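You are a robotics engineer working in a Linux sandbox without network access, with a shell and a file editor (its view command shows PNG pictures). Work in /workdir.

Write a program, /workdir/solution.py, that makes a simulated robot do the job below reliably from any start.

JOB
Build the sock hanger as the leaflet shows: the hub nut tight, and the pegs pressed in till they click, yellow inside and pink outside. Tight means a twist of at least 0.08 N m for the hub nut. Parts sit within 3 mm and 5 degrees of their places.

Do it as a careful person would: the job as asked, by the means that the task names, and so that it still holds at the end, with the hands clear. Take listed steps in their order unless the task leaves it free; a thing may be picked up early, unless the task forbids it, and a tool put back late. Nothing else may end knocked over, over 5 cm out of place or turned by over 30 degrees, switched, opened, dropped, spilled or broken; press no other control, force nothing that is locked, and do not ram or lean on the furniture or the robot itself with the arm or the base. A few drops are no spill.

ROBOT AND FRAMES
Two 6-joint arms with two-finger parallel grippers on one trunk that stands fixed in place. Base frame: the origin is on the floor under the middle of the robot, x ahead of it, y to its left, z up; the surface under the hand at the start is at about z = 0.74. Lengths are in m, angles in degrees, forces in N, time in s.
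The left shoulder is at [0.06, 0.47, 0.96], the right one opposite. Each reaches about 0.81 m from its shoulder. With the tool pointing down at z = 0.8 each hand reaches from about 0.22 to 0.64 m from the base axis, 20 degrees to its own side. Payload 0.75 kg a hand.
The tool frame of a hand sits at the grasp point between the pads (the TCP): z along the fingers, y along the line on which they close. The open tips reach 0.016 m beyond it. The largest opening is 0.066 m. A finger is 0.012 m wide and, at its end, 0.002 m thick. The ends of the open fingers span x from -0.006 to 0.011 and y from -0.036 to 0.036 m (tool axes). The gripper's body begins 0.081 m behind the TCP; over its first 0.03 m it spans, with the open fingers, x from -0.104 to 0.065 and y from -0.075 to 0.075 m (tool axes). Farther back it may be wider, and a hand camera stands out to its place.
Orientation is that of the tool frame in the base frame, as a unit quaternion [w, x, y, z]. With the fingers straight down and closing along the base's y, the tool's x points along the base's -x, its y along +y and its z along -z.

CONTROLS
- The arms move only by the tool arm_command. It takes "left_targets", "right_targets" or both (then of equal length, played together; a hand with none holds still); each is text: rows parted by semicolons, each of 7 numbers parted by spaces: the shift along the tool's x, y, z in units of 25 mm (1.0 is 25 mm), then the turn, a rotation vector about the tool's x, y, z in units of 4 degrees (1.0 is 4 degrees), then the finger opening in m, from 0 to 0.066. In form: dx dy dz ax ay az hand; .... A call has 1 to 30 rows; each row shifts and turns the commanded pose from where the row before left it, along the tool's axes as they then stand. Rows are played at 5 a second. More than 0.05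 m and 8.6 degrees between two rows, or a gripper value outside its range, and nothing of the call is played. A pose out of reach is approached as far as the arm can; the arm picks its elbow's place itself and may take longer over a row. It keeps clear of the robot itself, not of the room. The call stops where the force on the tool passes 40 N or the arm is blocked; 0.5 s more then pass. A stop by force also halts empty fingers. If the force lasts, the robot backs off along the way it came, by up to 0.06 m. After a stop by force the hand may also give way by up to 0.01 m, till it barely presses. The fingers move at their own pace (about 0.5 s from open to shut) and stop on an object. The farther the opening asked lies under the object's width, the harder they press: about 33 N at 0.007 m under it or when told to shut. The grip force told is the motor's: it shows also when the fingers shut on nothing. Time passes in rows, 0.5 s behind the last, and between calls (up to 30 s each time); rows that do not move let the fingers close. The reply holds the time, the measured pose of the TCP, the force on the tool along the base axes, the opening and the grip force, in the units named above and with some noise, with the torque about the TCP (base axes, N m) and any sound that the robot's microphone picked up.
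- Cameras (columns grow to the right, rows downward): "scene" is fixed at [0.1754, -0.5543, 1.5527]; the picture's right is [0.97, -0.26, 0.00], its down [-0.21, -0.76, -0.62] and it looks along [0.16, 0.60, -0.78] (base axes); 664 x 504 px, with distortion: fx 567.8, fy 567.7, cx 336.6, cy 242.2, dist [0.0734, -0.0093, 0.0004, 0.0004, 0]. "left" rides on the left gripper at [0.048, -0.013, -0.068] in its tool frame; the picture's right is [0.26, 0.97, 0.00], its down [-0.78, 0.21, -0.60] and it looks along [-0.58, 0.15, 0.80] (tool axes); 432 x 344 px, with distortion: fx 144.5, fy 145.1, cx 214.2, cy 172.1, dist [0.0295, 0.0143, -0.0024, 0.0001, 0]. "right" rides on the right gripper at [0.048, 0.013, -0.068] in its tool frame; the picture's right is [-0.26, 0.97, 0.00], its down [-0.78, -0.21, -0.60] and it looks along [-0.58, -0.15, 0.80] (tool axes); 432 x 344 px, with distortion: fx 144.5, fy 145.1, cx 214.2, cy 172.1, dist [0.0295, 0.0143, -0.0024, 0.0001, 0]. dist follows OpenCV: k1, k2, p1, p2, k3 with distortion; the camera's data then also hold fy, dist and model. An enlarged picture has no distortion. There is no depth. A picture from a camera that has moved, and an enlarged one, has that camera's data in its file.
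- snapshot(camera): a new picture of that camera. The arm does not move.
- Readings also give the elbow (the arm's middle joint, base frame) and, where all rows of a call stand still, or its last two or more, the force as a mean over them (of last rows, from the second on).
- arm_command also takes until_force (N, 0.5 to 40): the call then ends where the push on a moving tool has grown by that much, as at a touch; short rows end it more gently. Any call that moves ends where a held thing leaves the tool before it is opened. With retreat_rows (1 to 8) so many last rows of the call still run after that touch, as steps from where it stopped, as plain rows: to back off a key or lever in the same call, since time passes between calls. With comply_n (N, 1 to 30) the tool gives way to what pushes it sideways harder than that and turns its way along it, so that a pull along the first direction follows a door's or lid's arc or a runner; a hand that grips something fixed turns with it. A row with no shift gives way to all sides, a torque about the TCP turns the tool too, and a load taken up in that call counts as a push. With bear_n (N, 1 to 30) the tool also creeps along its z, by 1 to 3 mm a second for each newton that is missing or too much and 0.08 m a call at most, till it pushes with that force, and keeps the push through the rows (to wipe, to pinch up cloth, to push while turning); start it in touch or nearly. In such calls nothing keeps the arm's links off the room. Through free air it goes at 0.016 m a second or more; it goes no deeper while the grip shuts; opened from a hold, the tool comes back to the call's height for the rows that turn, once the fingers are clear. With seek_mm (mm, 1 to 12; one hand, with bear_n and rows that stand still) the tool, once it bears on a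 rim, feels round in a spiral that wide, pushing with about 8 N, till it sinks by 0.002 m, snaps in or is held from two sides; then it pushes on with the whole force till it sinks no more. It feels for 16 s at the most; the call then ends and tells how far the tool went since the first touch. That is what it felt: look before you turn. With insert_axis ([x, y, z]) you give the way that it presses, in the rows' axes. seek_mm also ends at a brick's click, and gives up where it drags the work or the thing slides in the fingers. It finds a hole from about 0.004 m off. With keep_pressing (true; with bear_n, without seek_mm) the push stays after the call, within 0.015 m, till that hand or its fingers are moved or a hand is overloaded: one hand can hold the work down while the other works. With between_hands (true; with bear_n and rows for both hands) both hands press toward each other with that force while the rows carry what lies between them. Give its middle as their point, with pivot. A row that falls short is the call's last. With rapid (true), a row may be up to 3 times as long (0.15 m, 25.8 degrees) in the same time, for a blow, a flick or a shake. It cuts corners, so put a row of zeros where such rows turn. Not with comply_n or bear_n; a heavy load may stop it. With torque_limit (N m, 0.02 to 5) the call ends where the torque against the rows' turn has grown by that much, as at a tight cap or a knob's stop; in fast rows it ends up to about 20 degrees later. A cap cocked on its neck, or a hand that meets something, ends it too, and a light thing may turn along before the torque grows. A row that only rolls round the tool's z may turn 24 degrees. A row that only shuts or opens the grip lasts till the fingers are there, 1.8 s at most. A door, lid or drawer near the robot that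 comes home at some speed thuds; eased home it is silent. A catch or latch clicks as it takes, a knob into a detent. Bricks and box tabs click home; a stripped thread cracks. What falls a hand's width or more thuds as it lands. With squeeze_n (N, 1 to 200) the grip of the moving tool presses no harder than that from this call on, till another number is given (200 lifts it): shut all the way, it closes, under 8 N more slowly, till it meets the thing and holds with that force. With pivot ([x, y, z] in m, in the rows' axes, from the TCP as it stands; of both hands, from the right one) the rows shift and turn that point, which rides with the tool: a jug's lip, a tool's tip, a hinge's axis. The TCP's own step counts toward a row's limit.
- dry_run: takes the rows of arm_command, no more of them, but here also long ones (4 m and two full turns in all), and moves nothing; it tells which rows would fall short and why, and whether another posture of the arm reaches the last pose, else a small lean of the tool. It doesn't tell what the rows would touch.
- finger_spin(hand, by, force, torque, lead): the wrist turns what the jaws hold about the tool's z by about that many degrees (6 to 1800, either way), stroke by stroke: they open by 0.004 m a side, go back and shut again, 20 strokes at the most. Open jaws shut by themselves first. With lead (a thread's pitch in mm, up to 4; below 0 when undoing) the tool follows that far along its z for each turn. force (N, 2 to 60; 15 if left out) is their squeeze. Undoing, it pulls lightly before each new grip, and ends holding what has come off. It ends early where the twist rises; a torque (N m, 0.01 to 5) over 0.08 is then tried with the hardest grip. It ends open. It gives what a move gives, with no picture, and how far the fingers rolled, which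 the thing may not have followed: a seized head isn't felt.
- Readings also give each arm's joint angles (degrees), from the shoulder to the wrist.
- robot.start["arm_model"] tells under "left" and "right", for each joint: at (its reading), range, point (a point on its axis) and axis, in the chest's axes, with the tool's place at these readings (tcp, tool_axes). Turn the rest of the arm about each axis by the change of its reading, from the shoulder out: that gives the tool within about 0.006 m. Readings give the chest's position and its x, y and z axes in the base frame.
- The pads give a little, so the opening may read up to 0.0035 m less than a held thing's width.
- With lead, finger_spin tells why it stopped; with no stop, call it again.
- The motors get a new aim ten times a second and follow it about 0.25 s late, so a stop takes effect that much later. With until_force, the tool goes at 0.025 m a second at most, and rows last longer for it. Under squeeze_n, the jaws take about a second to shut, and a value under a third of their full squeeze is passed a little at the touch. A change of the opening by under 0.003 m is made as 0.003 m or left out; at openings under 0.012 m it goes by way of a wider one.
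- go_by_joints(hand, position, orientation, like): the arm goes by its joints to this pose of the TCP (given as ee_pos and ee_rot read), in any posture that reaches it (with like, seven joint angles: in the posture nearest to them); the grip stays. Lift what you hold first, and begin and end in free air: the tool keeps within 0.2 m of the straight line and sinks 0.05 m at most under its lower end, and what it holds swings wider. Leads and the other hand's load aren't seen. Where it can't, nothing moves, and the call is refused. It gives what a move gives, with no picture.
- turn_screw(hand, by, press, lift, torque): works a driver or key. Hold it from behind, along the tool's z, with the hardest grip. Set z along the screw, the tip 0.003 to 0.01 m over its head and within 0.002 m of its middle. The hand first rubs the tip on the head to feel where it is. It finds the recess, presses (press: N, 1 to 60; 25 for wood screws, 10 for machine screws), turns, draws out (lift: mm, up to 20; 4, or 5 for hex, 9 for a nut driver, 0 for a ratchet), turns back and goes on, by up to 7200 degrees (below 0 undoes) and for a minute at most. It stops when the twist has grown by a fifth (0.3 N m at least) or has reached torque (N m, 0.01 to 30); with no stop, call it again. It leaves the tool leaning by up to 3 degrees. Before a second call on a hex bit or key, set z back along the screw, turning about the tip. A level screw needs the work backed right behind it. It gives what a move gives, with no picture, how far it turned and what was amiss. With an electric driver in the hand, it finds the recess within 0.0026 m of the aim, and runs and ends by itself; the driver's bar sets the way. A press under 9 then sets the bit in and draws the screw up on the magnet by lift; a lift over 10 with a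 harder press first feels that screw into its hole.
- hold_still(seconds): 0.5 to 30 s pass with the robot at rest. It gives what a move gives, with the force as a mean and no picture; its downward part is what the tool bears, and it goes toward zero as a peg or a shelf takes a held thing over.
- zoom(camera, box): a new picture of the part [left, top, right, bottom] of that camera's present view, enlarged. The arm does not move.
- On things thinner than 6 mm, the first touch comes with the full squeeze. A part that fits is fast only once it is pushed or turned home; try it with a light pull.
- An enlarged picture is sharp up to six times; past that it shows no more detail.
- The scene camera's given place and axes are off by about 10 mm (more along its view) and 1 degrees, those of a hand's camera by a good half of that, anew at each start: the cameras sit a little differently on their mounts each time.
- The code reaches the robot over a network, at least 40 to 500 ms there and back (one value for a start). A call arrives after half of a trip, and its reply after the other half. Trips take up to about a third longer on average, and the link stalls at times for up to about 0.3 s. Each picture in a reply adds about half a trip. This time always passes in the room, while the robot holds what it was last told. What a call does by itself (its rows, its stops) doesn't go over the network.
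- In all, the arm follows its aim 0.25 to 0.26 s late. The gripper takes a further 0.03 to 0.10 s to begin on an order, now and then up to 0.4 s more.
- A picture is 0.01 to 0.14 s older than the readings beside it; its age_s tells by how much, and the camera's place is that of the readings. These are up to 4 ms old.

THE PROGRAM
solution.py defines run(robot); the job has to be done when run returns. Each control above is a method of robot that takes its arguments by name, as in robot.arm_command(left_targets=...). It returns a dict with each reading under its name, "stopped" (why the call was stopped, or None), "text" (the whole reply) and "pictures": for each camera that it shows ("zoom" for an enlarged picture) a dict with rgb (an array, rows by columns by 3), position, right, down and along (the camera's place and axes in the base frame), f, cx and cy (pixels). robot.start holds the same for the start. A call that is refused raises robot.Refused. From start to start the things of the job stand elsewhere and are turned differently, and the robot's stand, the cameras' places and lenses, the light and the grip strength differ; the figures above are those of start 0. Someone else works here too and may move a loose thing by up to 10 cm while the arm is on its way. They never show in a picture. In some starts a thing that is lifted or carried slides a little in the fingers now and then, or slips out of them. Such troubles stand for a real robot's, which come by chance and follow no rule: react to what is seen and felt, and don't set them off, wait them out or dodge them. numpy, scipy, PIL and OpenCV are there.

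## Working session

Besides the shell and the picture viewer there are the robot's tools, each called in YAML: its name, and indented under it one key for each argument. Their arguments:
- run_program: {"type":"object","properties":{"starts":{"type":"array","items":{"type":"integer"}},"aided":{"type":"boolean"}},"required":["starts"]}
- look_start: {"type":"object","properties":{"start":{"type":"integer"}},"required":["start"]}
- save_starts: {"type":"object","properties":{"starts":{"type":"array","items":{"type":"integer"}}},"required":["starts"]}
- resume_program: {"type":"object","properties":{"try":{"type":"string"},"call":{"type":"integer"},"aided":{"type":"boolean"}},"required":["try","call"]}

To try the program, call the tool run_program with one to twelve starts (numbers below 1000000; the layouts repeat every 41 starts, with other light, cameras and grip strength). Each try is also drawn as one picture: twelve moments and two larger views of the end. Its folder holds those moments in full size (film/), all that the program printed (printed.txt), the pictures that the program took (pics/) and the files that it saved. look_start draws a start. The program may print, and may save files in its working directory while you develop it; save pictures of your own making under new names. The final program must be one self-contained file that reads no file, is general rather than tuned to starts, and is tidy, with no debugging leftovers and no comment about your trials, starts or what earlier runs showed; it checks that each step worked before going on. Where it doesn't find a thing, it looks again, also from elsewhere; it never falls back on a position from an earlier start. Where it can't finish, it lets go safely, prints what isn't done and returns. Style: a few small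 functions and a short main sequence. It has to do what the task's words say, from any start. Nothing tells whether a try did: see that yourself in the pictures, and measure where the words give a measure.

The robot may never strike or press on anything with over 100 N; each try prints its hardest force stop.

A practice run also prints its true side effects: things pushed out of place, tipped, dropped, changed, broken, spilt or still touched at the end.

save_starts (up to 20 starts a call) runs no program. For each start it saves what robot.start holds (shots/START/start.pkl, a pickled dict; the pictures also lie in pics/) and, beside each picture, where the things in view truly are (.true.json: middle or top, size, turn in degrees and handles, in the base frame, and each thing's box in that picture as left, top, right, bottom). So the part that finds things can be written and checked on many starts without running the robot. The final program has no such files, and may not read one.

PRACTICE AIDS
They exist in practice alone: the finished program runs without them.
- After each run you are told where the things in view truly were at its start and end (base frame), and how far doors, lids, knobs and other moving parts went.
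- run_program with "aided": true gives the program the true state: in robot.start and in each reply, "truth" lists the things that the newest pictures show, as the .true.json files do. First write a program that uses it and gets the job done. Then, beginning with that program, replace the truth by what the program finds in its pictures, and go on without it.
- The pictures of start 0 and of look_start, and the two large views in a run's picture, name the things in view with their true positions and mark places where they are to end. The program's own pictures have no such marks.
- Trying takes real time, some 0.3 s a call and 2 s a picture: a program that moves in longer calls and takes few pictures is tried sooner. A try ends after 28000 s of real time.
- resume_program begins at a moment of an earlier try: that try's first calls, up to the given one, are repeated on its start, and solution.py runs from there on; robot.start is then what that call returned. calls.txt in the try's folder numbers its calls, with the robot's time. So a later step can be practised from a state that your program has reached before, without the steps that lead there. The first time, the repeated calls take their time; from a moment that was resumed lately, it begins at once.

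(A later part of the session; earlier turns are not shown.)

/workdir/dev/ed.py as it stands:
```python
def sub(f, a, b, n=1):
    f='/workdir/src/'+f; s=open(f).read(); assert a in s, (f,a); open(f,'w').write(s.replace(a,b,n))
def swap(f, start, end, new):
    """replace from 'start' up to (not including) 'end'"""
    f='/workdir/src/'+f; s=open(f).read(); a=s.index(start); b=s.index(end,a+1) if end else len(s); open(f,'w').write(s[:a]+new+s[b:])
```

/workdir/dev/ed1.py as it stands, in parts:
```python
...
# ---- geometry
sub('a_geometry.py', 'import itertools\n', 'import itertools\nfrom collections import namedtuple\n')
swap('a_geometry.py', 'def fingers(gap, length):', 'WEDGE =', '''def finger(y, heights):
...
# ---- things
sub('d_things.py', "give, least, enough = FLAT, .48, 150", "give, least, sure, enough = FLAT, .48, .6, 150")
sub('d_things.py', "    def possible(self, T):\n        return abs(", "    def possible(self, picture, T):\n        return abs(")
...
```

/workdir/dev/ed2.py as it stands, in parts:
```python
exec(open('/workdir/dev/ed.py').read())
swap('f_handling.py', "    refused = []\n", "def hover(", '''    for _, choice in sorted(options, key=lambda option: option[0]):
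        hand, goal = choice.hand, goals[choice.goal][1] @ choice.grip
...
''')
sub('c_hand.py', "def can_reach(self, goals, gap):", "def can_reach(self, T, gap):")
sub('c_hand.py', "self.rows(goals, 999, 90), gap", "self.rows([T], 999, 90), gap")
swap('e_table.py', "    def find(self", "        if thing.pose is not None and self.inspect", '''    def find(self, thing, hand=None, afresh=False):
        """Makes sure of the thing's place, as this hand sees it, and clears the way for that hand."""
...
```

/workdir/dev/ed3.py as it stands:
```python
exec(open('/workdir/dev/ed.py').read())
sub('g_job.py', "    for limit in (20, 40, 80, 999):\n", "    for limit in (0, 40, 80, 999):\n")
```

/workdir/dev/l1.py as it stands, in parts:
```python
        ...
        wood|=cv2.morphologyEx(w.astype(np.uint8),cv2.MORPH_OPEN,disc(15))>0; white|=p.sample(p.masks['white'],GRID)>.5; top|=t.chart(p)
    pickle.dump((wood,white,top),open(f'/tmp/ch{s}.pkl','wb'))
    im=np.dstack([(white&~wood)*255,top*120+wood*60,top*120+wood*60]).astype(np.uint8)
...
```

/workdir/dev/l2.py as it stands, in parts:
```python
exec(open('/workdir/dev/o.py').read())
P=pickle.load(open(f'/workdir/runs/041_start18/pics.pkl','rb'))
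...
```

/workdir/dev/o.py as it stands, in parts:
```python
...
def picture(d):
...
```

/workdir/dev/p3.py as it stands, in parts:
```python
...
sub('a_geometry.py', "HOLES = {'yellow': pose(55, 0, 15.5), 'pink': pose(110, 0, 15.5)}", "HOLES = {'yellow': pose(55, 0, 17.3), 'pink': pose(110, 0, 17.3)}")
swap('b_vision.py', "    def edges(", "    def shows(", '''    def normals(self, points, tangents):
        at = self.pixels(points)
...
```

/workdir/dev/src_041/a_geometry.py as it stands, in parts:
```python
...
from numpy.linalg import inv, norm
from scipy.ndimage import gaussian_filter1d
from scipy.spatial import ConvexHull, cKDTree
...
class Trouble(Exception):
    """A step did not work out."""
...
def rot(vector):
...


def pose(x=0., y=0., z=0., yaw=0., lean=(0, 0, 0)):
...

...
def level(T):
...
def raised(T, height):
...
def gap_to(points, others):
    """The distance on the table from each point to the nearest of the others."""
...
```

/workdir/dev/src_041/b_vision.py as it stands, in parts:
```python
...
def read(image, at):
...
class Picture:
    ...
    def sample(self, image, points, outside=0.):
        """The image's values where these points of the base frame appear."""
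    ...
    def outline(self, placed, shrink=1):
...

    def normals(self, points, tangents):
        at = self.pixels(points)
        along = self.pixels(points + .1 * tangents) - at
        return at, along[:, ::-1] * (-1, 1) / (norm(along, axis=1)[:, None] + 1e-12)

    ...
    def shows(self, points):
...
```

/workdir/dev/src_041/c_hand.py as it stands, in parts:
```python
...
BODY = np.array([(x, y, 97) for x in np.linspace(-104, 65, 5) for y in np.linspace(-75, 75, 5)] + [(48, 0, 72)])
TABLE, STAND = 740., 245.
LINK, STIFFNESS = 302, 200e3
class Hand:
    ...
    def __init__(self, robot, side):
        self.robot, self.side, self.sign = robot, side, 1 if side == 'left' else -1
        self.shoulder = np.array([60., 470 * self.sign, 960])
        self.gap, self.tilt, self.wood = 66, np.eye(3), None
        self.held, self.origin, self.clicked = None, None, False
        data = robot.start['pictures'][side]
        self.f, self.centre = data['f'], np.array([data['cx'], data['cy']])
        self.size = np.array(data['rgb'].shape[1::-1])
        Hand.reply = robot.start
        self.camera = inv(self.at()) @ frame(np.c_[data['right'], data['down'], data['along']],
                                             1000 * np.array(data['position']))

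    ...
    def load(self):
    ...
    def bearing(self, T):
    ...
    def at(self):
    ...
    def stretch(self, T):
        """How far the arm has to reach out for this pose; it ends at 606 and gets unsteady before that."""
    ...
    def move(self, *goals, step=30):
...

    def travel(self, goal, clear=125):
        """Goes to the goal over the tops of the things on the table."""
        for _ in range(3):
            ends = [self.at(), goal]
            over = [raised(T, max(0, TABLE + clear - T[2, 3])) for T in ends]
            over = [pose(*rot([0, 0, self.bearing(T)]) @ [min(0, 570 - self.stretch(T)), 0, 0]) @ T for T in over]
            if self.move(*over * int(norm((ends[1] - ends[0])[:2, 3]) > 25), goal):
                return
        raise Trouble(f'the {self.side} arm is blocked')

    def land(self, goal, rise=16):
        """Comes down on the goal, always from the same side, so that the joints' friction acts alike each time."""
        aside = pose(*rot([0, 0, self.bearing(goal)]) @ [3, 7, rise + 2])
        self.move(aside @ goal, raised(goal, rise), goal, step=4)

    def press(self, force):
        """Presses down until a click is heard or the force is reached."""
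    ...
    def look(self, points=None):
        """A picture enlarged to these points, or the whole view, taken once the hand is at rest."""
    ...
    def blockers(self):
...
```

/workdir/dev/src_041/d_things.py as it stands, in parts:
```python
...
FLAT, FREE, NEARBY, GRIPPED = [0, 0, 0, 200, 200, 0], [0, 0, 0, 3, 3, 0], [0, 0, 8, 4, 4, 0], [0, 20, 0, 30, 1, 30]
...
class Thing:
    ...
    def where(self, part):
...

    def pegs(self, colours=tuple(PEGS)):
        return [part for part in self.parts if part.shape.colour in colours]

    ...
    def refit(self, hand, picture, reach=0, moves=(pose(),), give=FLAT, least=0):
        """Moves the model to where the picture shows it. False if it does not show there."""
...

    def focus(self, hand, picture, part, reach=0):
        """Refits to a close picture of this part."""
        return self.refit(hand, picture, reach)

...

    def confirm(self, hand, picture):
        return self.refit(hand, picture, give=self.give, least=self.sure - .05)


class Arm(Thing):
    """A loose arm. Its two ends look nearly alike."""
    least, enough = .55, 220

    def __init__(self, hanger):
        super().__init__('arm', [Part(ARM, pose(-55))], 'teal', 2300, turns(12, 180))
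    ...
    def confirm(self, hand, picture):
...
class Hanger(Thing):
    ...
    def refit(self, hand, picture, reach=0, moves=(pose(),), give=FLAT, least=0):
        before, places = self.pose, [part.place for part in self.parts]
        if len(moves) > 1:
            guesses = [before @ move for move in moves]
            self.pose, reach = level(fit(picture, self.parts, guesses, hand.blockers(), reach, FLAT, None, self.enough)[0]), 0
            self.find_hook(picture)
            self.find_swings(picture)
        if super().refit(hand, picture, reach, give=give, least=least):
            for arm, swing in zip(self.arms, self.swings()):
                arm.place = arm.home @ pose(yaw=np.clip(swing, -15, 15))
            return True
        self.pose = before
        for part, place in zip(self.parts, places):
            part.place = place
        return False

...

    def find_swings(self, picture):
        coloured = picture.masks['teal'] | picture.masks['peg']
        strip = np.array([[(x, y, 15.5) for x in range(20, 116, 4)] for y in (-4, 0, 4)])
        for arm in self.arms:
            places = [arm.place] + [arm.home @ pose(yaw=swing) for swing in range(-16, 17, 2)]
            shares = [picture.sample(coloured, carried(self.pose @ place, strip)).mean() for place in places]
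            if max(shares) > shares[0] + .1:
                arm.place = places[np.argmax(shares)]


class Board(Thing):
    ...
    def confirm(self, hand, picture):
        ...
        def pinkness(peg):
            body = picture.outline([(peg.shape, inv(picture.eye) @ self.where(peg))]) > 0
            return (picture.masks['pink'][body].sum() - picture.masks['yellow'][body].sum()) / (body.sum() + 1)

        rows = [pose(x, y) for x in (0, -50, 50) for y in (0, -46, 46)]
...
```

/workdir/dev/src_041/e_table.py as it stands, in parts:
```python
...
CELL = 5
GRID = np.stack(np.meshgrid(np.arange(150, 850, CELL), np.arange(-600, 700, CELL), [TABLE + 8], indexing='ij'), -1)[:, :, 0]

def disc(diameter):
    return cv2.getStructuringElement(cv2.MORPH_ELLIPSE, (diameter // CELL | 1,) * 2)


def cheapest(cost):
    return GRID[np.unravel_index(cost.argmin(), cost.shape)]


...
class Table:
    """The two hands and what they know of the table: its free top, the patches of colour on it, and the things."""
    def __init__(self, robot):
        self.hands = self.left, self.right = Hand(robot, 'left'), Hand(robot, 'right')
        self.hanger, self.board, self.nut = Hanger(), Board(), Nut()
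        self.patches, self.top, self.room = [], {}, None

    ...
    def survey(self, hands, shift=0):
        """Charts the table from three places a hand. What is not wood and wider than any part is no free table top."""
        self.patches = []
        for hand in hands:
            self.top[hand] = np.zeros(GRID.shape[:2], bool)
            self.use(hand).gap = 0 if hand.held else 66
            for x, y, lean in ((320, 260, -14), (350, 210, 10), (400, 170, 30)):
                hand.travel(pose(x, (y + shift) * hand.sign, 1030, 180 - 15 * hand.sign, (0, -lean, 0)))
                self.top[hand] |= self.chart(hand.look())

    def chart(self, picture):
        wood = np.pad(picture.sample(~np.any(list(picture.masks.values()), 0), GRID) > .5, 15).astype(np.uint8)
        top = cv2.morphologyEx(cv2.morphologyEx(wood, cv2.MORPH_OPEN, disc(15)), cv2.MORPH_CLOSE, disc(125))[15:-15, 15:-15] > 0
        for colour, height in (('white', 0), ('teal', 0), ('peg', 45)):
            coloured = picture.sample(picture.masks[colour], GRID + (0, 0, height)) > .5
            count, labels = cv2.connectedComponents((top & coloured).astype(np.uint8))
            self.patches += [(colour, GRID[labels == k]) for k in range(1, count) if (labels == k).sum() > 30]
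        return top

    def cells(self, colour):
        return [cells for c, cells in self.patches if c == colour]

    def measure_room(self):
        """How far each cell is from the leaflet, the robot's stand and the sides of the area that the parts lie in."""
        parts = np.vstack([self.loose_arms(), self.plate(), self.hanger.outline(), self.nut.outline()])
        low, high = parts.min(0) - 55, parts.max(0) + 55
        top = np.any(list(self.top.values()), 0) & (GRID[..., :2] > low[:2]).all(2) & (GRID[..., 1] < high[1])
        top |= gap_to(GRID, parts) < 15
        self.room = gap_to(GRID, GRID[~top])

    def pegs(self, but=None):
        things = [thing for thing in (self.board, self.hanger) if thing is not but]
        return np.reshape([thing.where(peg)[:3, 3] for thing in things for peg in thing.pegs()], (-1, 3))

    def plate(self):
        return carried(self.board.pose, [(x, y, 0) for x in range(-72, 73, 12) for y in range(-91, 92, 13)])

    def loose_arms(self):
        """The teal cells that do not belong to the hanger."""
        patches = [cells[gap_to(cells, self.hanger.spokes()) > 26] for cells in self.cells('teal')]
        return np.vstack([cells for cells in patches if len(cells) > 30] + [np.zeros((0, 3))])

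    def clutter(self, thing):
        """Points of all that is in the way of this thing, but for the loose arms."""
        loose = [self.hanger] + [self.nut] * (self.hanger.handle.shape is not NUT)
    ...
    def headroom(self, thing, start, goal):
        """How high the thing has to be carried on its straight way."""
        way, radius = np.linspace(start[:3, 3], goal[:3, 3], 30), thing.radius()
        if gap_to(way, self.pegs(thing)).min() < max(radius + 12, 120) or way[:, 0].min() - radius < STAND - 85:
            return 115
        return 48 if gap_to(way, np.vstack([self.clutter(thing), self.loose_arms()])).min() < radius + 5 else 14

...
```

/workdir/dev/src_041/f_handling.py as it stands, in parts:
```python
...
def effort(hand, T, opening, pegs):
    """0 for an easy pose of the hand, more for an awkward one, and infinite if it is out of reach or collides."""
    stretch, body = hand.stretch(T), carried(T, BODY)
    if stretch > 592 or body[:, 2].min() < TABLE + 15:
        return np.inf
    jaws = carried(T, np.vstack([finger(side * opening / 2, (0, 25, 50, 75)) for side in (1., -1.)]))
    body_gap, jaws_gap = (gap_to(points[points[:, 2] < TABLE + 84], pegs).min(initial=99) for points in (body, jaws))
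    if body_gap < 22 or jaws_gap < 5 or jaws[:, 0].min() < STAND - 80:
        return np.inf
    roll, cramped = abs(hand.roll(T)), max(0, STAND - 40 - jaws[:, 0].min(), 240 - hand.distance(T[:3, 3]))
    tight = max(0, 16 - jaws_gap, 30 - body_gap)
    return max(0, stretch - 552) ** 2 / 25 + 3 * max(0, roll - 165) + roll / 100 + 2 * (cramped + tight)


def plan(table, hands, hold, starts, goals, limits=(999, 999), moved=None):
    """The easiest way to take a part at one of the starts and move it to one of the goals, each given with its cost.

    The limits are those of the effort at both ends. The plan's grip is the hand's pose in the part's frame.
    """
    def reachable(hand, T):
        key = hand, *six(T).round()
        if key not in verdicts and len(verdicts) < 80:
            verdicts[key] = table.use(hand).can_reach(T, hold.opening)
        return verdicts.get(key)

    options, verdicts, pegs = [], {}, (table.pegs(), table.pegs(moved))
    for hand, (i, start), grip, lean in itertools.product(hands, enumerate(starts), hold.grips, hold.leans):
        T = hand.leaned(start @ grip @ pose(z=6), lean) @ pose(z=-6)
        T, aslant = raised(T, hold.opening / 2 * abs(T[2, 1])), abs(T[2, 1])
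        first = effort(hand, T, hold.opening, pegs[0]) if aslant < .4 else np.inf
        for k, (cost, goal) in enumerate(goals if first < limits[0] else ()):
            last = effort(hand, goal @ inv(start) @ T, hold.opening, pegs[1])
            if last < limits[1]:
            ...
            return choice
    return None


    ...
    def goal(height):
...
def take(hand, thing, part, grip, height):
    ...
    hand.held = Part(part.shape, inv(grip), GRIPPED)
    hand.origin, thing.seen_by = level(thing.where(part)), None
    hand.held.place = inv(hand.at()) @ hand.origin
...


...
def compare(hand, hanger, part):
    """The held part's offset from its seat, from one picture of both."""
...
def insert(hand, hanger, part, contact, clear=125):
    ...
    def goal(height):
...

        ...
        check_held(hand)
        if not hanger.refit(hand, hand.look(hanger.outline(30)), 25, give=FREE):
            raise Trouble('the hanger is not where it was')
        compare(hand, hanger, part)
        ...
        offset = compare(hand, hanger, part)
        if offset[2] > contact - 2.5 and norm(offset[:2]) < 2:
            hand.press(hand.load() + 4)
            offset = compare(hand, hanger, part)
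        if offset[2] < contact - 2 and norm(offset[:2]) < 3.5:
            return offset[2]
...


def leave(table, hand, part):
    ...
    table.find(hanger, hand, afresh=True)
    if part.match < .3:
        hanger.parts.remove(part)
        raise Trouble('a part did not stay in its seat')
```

View /workdir/dev/a.png

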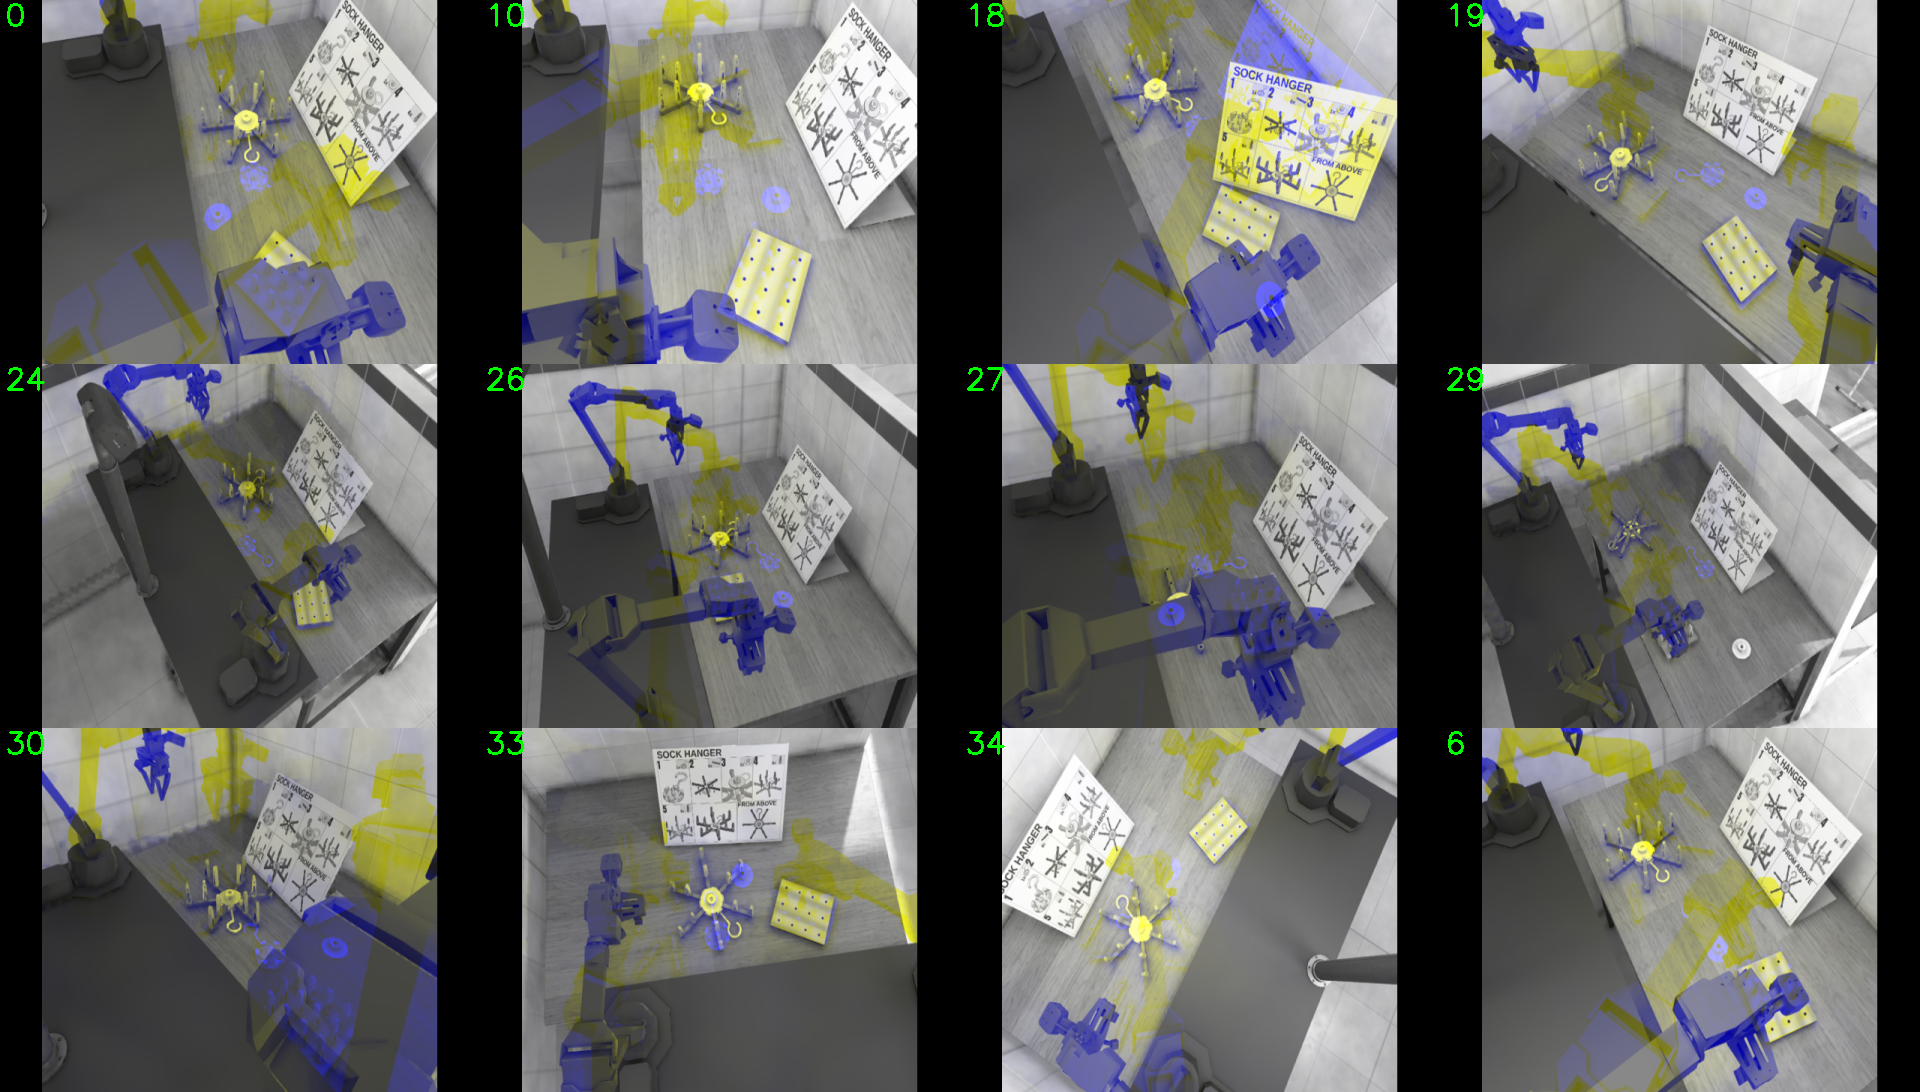

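```bash
cd /workdir; python - <<'E'
exec(open('/workdir/dev/ed.py').read())
# --- colour cover
sub('b_vision.py','''    def normals(self''','''    def share(self, colour, shape, T):
        """How much of the outline of a shape that is placed in the base frame has this colour."""
        body = self.outline([(shape, inv(self.eye) @ T)]) > 0
        return self.masks[colour][body].sum() / (body.sum() + 1)

    def normals(self''')
sub('d_things.py','''            body = picture.outline([(peg.shape, inv(picture.eye) @ self.where(peg))]) > 0
            return (picture.masks['pink'][body].sum() - picture.masks['yellow'][body].sum()) / (body.sum() + 1)
''','''            return picture.share('pink', peg.shape, self.where(peg)) - picture.share('yellow', peg.shape, self.where(peg))
''')
sub('d_things.py','''    def focus(self, hand, picture, part, reach=0):
        """An arm that''','''    def confirm(self, hand, picture):
        """A coloured part also counts as seen where its colour fills its outline."""
        found = super().confirm(hand, picture)
        for part in self.arms + self.pegs():
            part.match = np.maximum(part.match, picture.share(part.shape.colour, part.shape, self.where(part)))
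        return found

    def focus(self, hand, picture, part, reach=0):
        """An arm that''')
sub('d_things.py','self.find_swings(picture)','self.find_swings(picture, hand.blockers())')
sub('d_things.py','''    def find_swings(self, picture):
        coloured = picture.masks['teal'] | picture.masks['peg']
''','''    def find_swings(self, picture, blockers):
        hidden = picture.outline([(shape, inv(picture.eye) @ T) for shape, T in blockers]) > 0
        coloured = np.where(hidden, .6, picture.masks['teal'] | picture.masks['peg'])
''')
sub('d_things.py','if max(shares) > shares[0] + .1:','if max(shares) > max(shares[0] + .1, .65):')
sub('f_handling.py','    if part.match < .3:\n','    if part.match < .3 and not part.fast:\n')
# --- insert
sub('f_handling.py','''        if not hanger.refit(hand, hand.look(hanger.outline(30)), 25, give=FREE):
''','''        picture = hand.look(hanger.outline(30))
        if not (hanger.refit(hand, picture, 25, give=FREE) or hanger.focus(hand, picture, part, 25)):
''')
sub('f_handling.py','''        if offset[2] > contact - 2.5 and norm(offset[:2]) < 2:
            hand.press(hand.load() + 4)
            offset = compare(hand, hanger, part)
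''','''        for sunk, aside in ((2.5, 2), (2, 1.2), (2, 1.2)):
            if offset[2] > contact - sunk and norm(offset[:2]) < aside:
                hand.press(hand.load() + 4)
                offset = compare(hand, hanger, part)
''')
# --- aslant
sub('f_handling.py','if aslant < .4 else','if aslant * max(40, hold.opening + hold.width) < 16 else')
# --- leaflet
sub('c_hand.py','''        self.held, self.origin, self.clicked = None, None, False
''','''        self.held, self.origin, self.span, self.clicked = None, None, 0, False
        self.leaflet = cKDTree([(9e3, 0)])
''')
swap('c_hand.py','    def travel(','    def land(','''    def skirt(self, start, goal, radius):
        """The corners of the way between two poses: it is drawn back where a thing of this radius would brush the leaflet."""
        gaps = self.leaflet.query(np.linspace(start[:2, 3], goal[:2, 3], 30))[0]
        if gaps.min() + 5 > min(radius + 20, gaps[0], gaps[-1]):
            return [start, goal]
        return [start] + [pose(min(0, self.leaflet.mins[0] - radius - 20 - T[0, 3])) @ T for T in (start, goal)] + [goal]

    def travel(self, goal, clear=125):
        """Goes to the goal over the tops of the things on the table."""
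        for _ in range(3):
            ends = [self.at(), goal]
            over = [raised(T, max(0, TABLE + clear - T[2, 3])) for T in ends]
            over = [pose(*rot([0, 0, self.bearing(T)]) @ [min(0, 570 - self.stretch(T)), 0, 0]) @ T for T in over]
            over = self.skirt(*over, max(90, self.span * bool(self.held)))
            if self.move(*over * int(norm((ends[1] - ends[0])[:2, 3]) > 25), goal):
                return
        raise Trouble(f'the {self.side} arm is blocked')

''')
sub('f_handling.py','hand.origin, thing.seen_by = level(thing.where(part)), None','hand.origin, hand.span, thing.seen_by = level(thing.where(part)), thing.radius(), None')
swap('e_table.py','def disc(','def cheapest','''def smoothed(mask, operation, diameter):
    disc = cv2.getStructuringElement(cv2.MORPH_ELLIPSE, (diameter // CELL | 1,) * 2)
    return cv2.morphologyEx(np.pad(mask, 15).astype(np.uint8), operation, disc)[15:-15, 15:-15] > 0


def regions(mask):
    count, labels = cv2.connectedComponents(mask.astype(np.uint8))
    return [labels == k for k in range(1, count)]


''')
sub('e_table.py','self.patches, self.top, self.room = [], {}, None','self.patches, self.wood, self.room = [], {}, None')
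sub('e_table.py','self.top[hand] = np','self.wood[hand] = np')
sub('e_table.py','self.top[hand] |=','self.wood[hand] |=')
sub('e_table.py','"""Charts the table from three places a hand. What is not wood and wider than any part is no free table top."""','"""Charts the table from three places a hand."""')
swap('e_table.py','    def chart(','    def cells(','''    def chart(self, picture):
        """Notes the patches of colour that lie on the table top, and returns where bare wood shows."""
        wood = smoothed(picture.sample(~np.any(list(picture.masks.values()), 0), GRID) > .5, cv2.MORPH_OPEN, 15)
        top = smoothed(wood, cv2.MORPH_CLOSE, 125)
        for colour, height in (('white', 0), ('teal', 0), ('peg', 45)):
            coloured = picture.sample(picture.masks[colour], GRID + (0, 0, height)) > .5
            self.patches += [(colour, GRID[region]) for region in regions(top & coloured) if region.sum() > 30]
        return wood

''')
swap('e_table.py','    def measure_room(','    def pegs(','''    def find_leaflet(self, wood):
        """Tells the hands where the leaflet stands: it makes the largest notch in the far side of the table top."""
        hull = cv2.fillConvexPoly(np.zeros(wood.shape, np.uint8), cv2.convexHull(cv2.findNonZero(wood.astype(np.uint8))), 1)
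        notches = smoothed((hull > 0) & ~binary_fill_holes(wood) & (GRID[..., 0] > STAND + 200), cv2.MORPH_OPEN, 25)
        leaflet = max(regions(notches) + [GRID[..., 0] == GRID[-1, 0, 0] + CELL], key=np.sum)
        for hand in self.hands:
            hand.leaflet = cKDTree(np.vstack([GRID[leaflet][:, :2], (9e3, 0)]))
        return leaflet

    def measure_room(self):
        """How far each cell is from the leaflet, the robot's stand and the sides of the area that the parts lie in."""
        wood = np.any(list(self.wood.values()), 0)
        parts = np.vstack([self.loose_arms(), self.plate(), self.hanger.outline(), self.nut.outline()])
        low, high = parts.min(0) - 55, parts.max(0) + 55
        top = smoothed(wood, cv2.MORPH_CLOSE, 125) & (GRID[..., :2] > low[:2]).all(2) & (GRID[..., 1] < high[1])
        top = (top | (gap_to(GRID, parts) < 15)) & ~self.find_leaflet(wood)
        self.room = gap_to(GRID, GRID[~top])

''')
sub('e_table.py','max(regions(notches) + [GRID[..., 0] == GRID[-1, 0, 0] + CELL], key=np.sum)','max(regions(notches), key=np.sum, default=notches)')
sub('a_geometry.py','import gaussian_filter1d','import binary_fill_holes, gaussian_filter1d')
sub('e_table.py','''        """How high the thing has to be carried on its straight way."""
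        way, radius = np.linspace(start[:3, 3], goal[:3, 3], 30), thing.radius()
''','''        """How high the thing has to be carried on its way."""
        radius = thing.radius()
        corners = np.array([T[:3, 3] for T in self.left.skirt(start, goal, max(90, radius))])
        way = np.linspace(corners[:-1], corners[1:], 30).reshape(-1, 3)
''')
sub('f_handling.py','''    if body_gap < 22 or jaws_gap < 5 or jaws[:, 0].min() < STAND - 80:
''','''    leaflet_gap = hand.leaflet.query(body[:, :2] - np.outer(body[:, 2] - TABLE, (LEAFLET_SLOPE, 0)))[0].min()
    if body_gap < 22 or jaws_gap < 5 or leaflet_gap < 10 or jaws[:, 0].min() < STAND - 80:
''')
sub('f_handling.py','tight = max(0, 16 - jaws_gap, 30 - body_gap)','tight = max(0, 16 - jaws_gap, 30 - body_gap, 20 - leaflet_gap)')
sub('c_hand.py','TABLE, STAND = 740., 245.','TABLE, STAND, LEAFLET_SLOPE = 740., 245., .35')
E
cat > dev/l3.py <<'E'
exec(open('/workdir/dev/o.py').read())
out=[]
class H: pass
for s in (18,0,30,34,24,33,26,27,10,6,19,29):
    wood,white,top=pickle.load(open(f'/tmp/ch{s}.pkl','rb')); t=Table.__new__(Table); t.hands=[H()]; L=t.find_leaflet(wood)
    im=np.dstack([L*255,wood*160,wood*160]).astype(np.uint8)
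    a=cv2.resize(im[::-1,::-1],(390,210),interpolation=0); cv2.putText(a,'%d %d'%(s,t.hands[0].leaflet.mins[0]),(5,200),0,.7,(0,0,255),2); out.append(a)
cv2.imwrite('dev/a.png',np.vstack([np.hstack(out[i:i+3]) for i in range(0,12,3)]))
E
python dev/l3.py
```

```text
(no output)
```

View /workdir/dev/a.png

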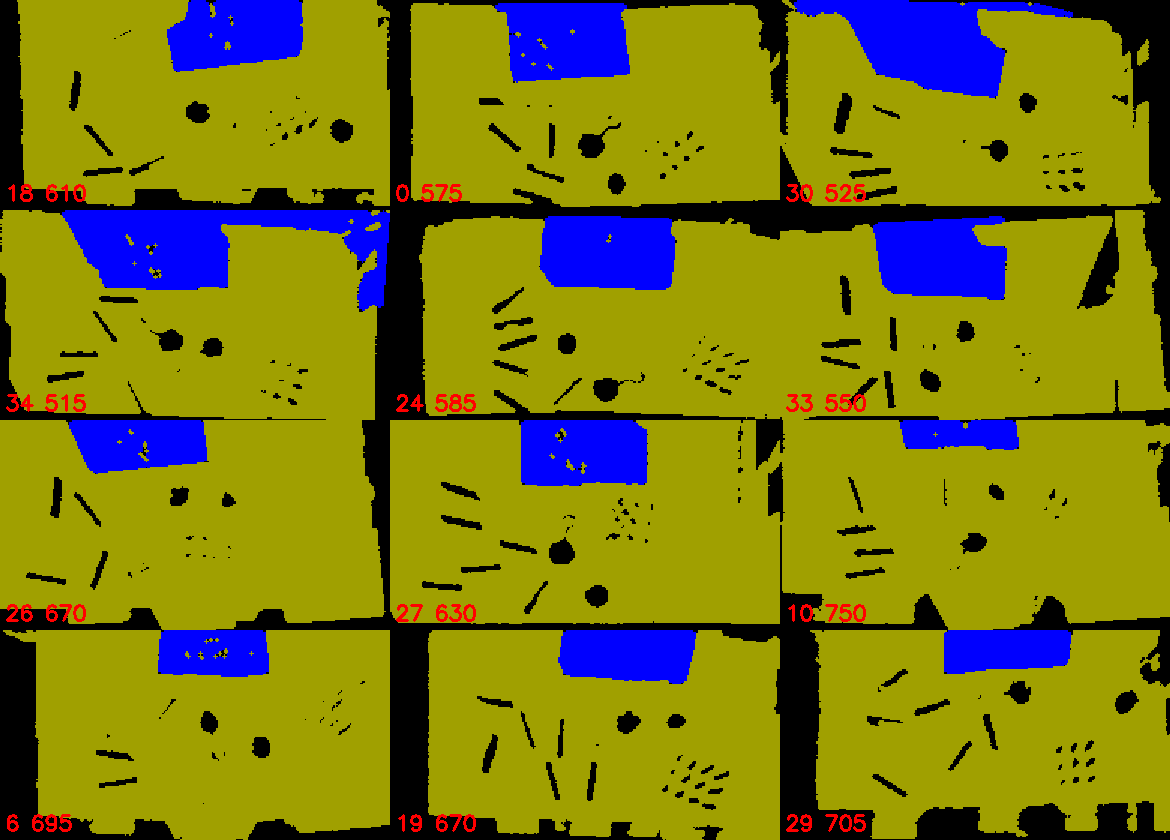

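```bash
cd /workdir; python - <<'E'
exec(open('/workdir/dev/ed.py').read())
swap('e_table.py','    def cells(','    def pegs(','''    def cells(self, colour):
        """The patches of this colour, but for the drawings on the leaflet."""
        return [cells for c, cells in self.patches if c == colour and np.median(self.left.leaflet.query(cells[:, :2])[0]) > 10]

    def find_leaflet(self, top):
        """Tells the hands where the leaflet stands: it makes the largest notch in the far side of the table top."""
        top = binary_fill_holes(max(regions(top), key=np.sum)).astype(np.uint8)
        notches = cv2.fillConvexPoly(top.copy(), cv2.convexHull(cv2.findNonZero(top)), 1) - top
        notches = smoothed(notches * (GRID[..., 0] > STAND + 200), cv2.MORPH_OPEN, 35)
        leaflet = max(regions(notches), key=np.sum, default=notches)
        for hand in self.hands:
            hand.leaflet = cKDTree(np.vstack([GRID[leaflet][:, :2], (9e3, 0)]))
        return leaflet

    def measure_room(self):
        """How far each cell is from the leaflet, the robot's stand and the sides of the area that the parts lie in."""
        wood = np.any(list(self.wood.values()), 0)
        parts = np.vstack([self.plate(), self.hanger.outline(), self.nut.outline()])
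        leaflet = self.find_leaflet(wood | (gap_to(GRID, parts) < 12))
        parts = np.vstack([parts, self.loose_arms()])
        low, high = parts.min(0) - 55, parts.max(0) + 55
        top = smoothed(wood, cv2.MORPH_CLOSE, 125) & (GRID[..., :2] > low[:2]).all(2) & (GRID[..., 1] < high[1])
        self.room = gap_to(GRID, GRID[leaflet | ~top & (gap_to(GRID, parts) > 15)])

''')
E
python dev/l3.py
```

```text
(no output)
```

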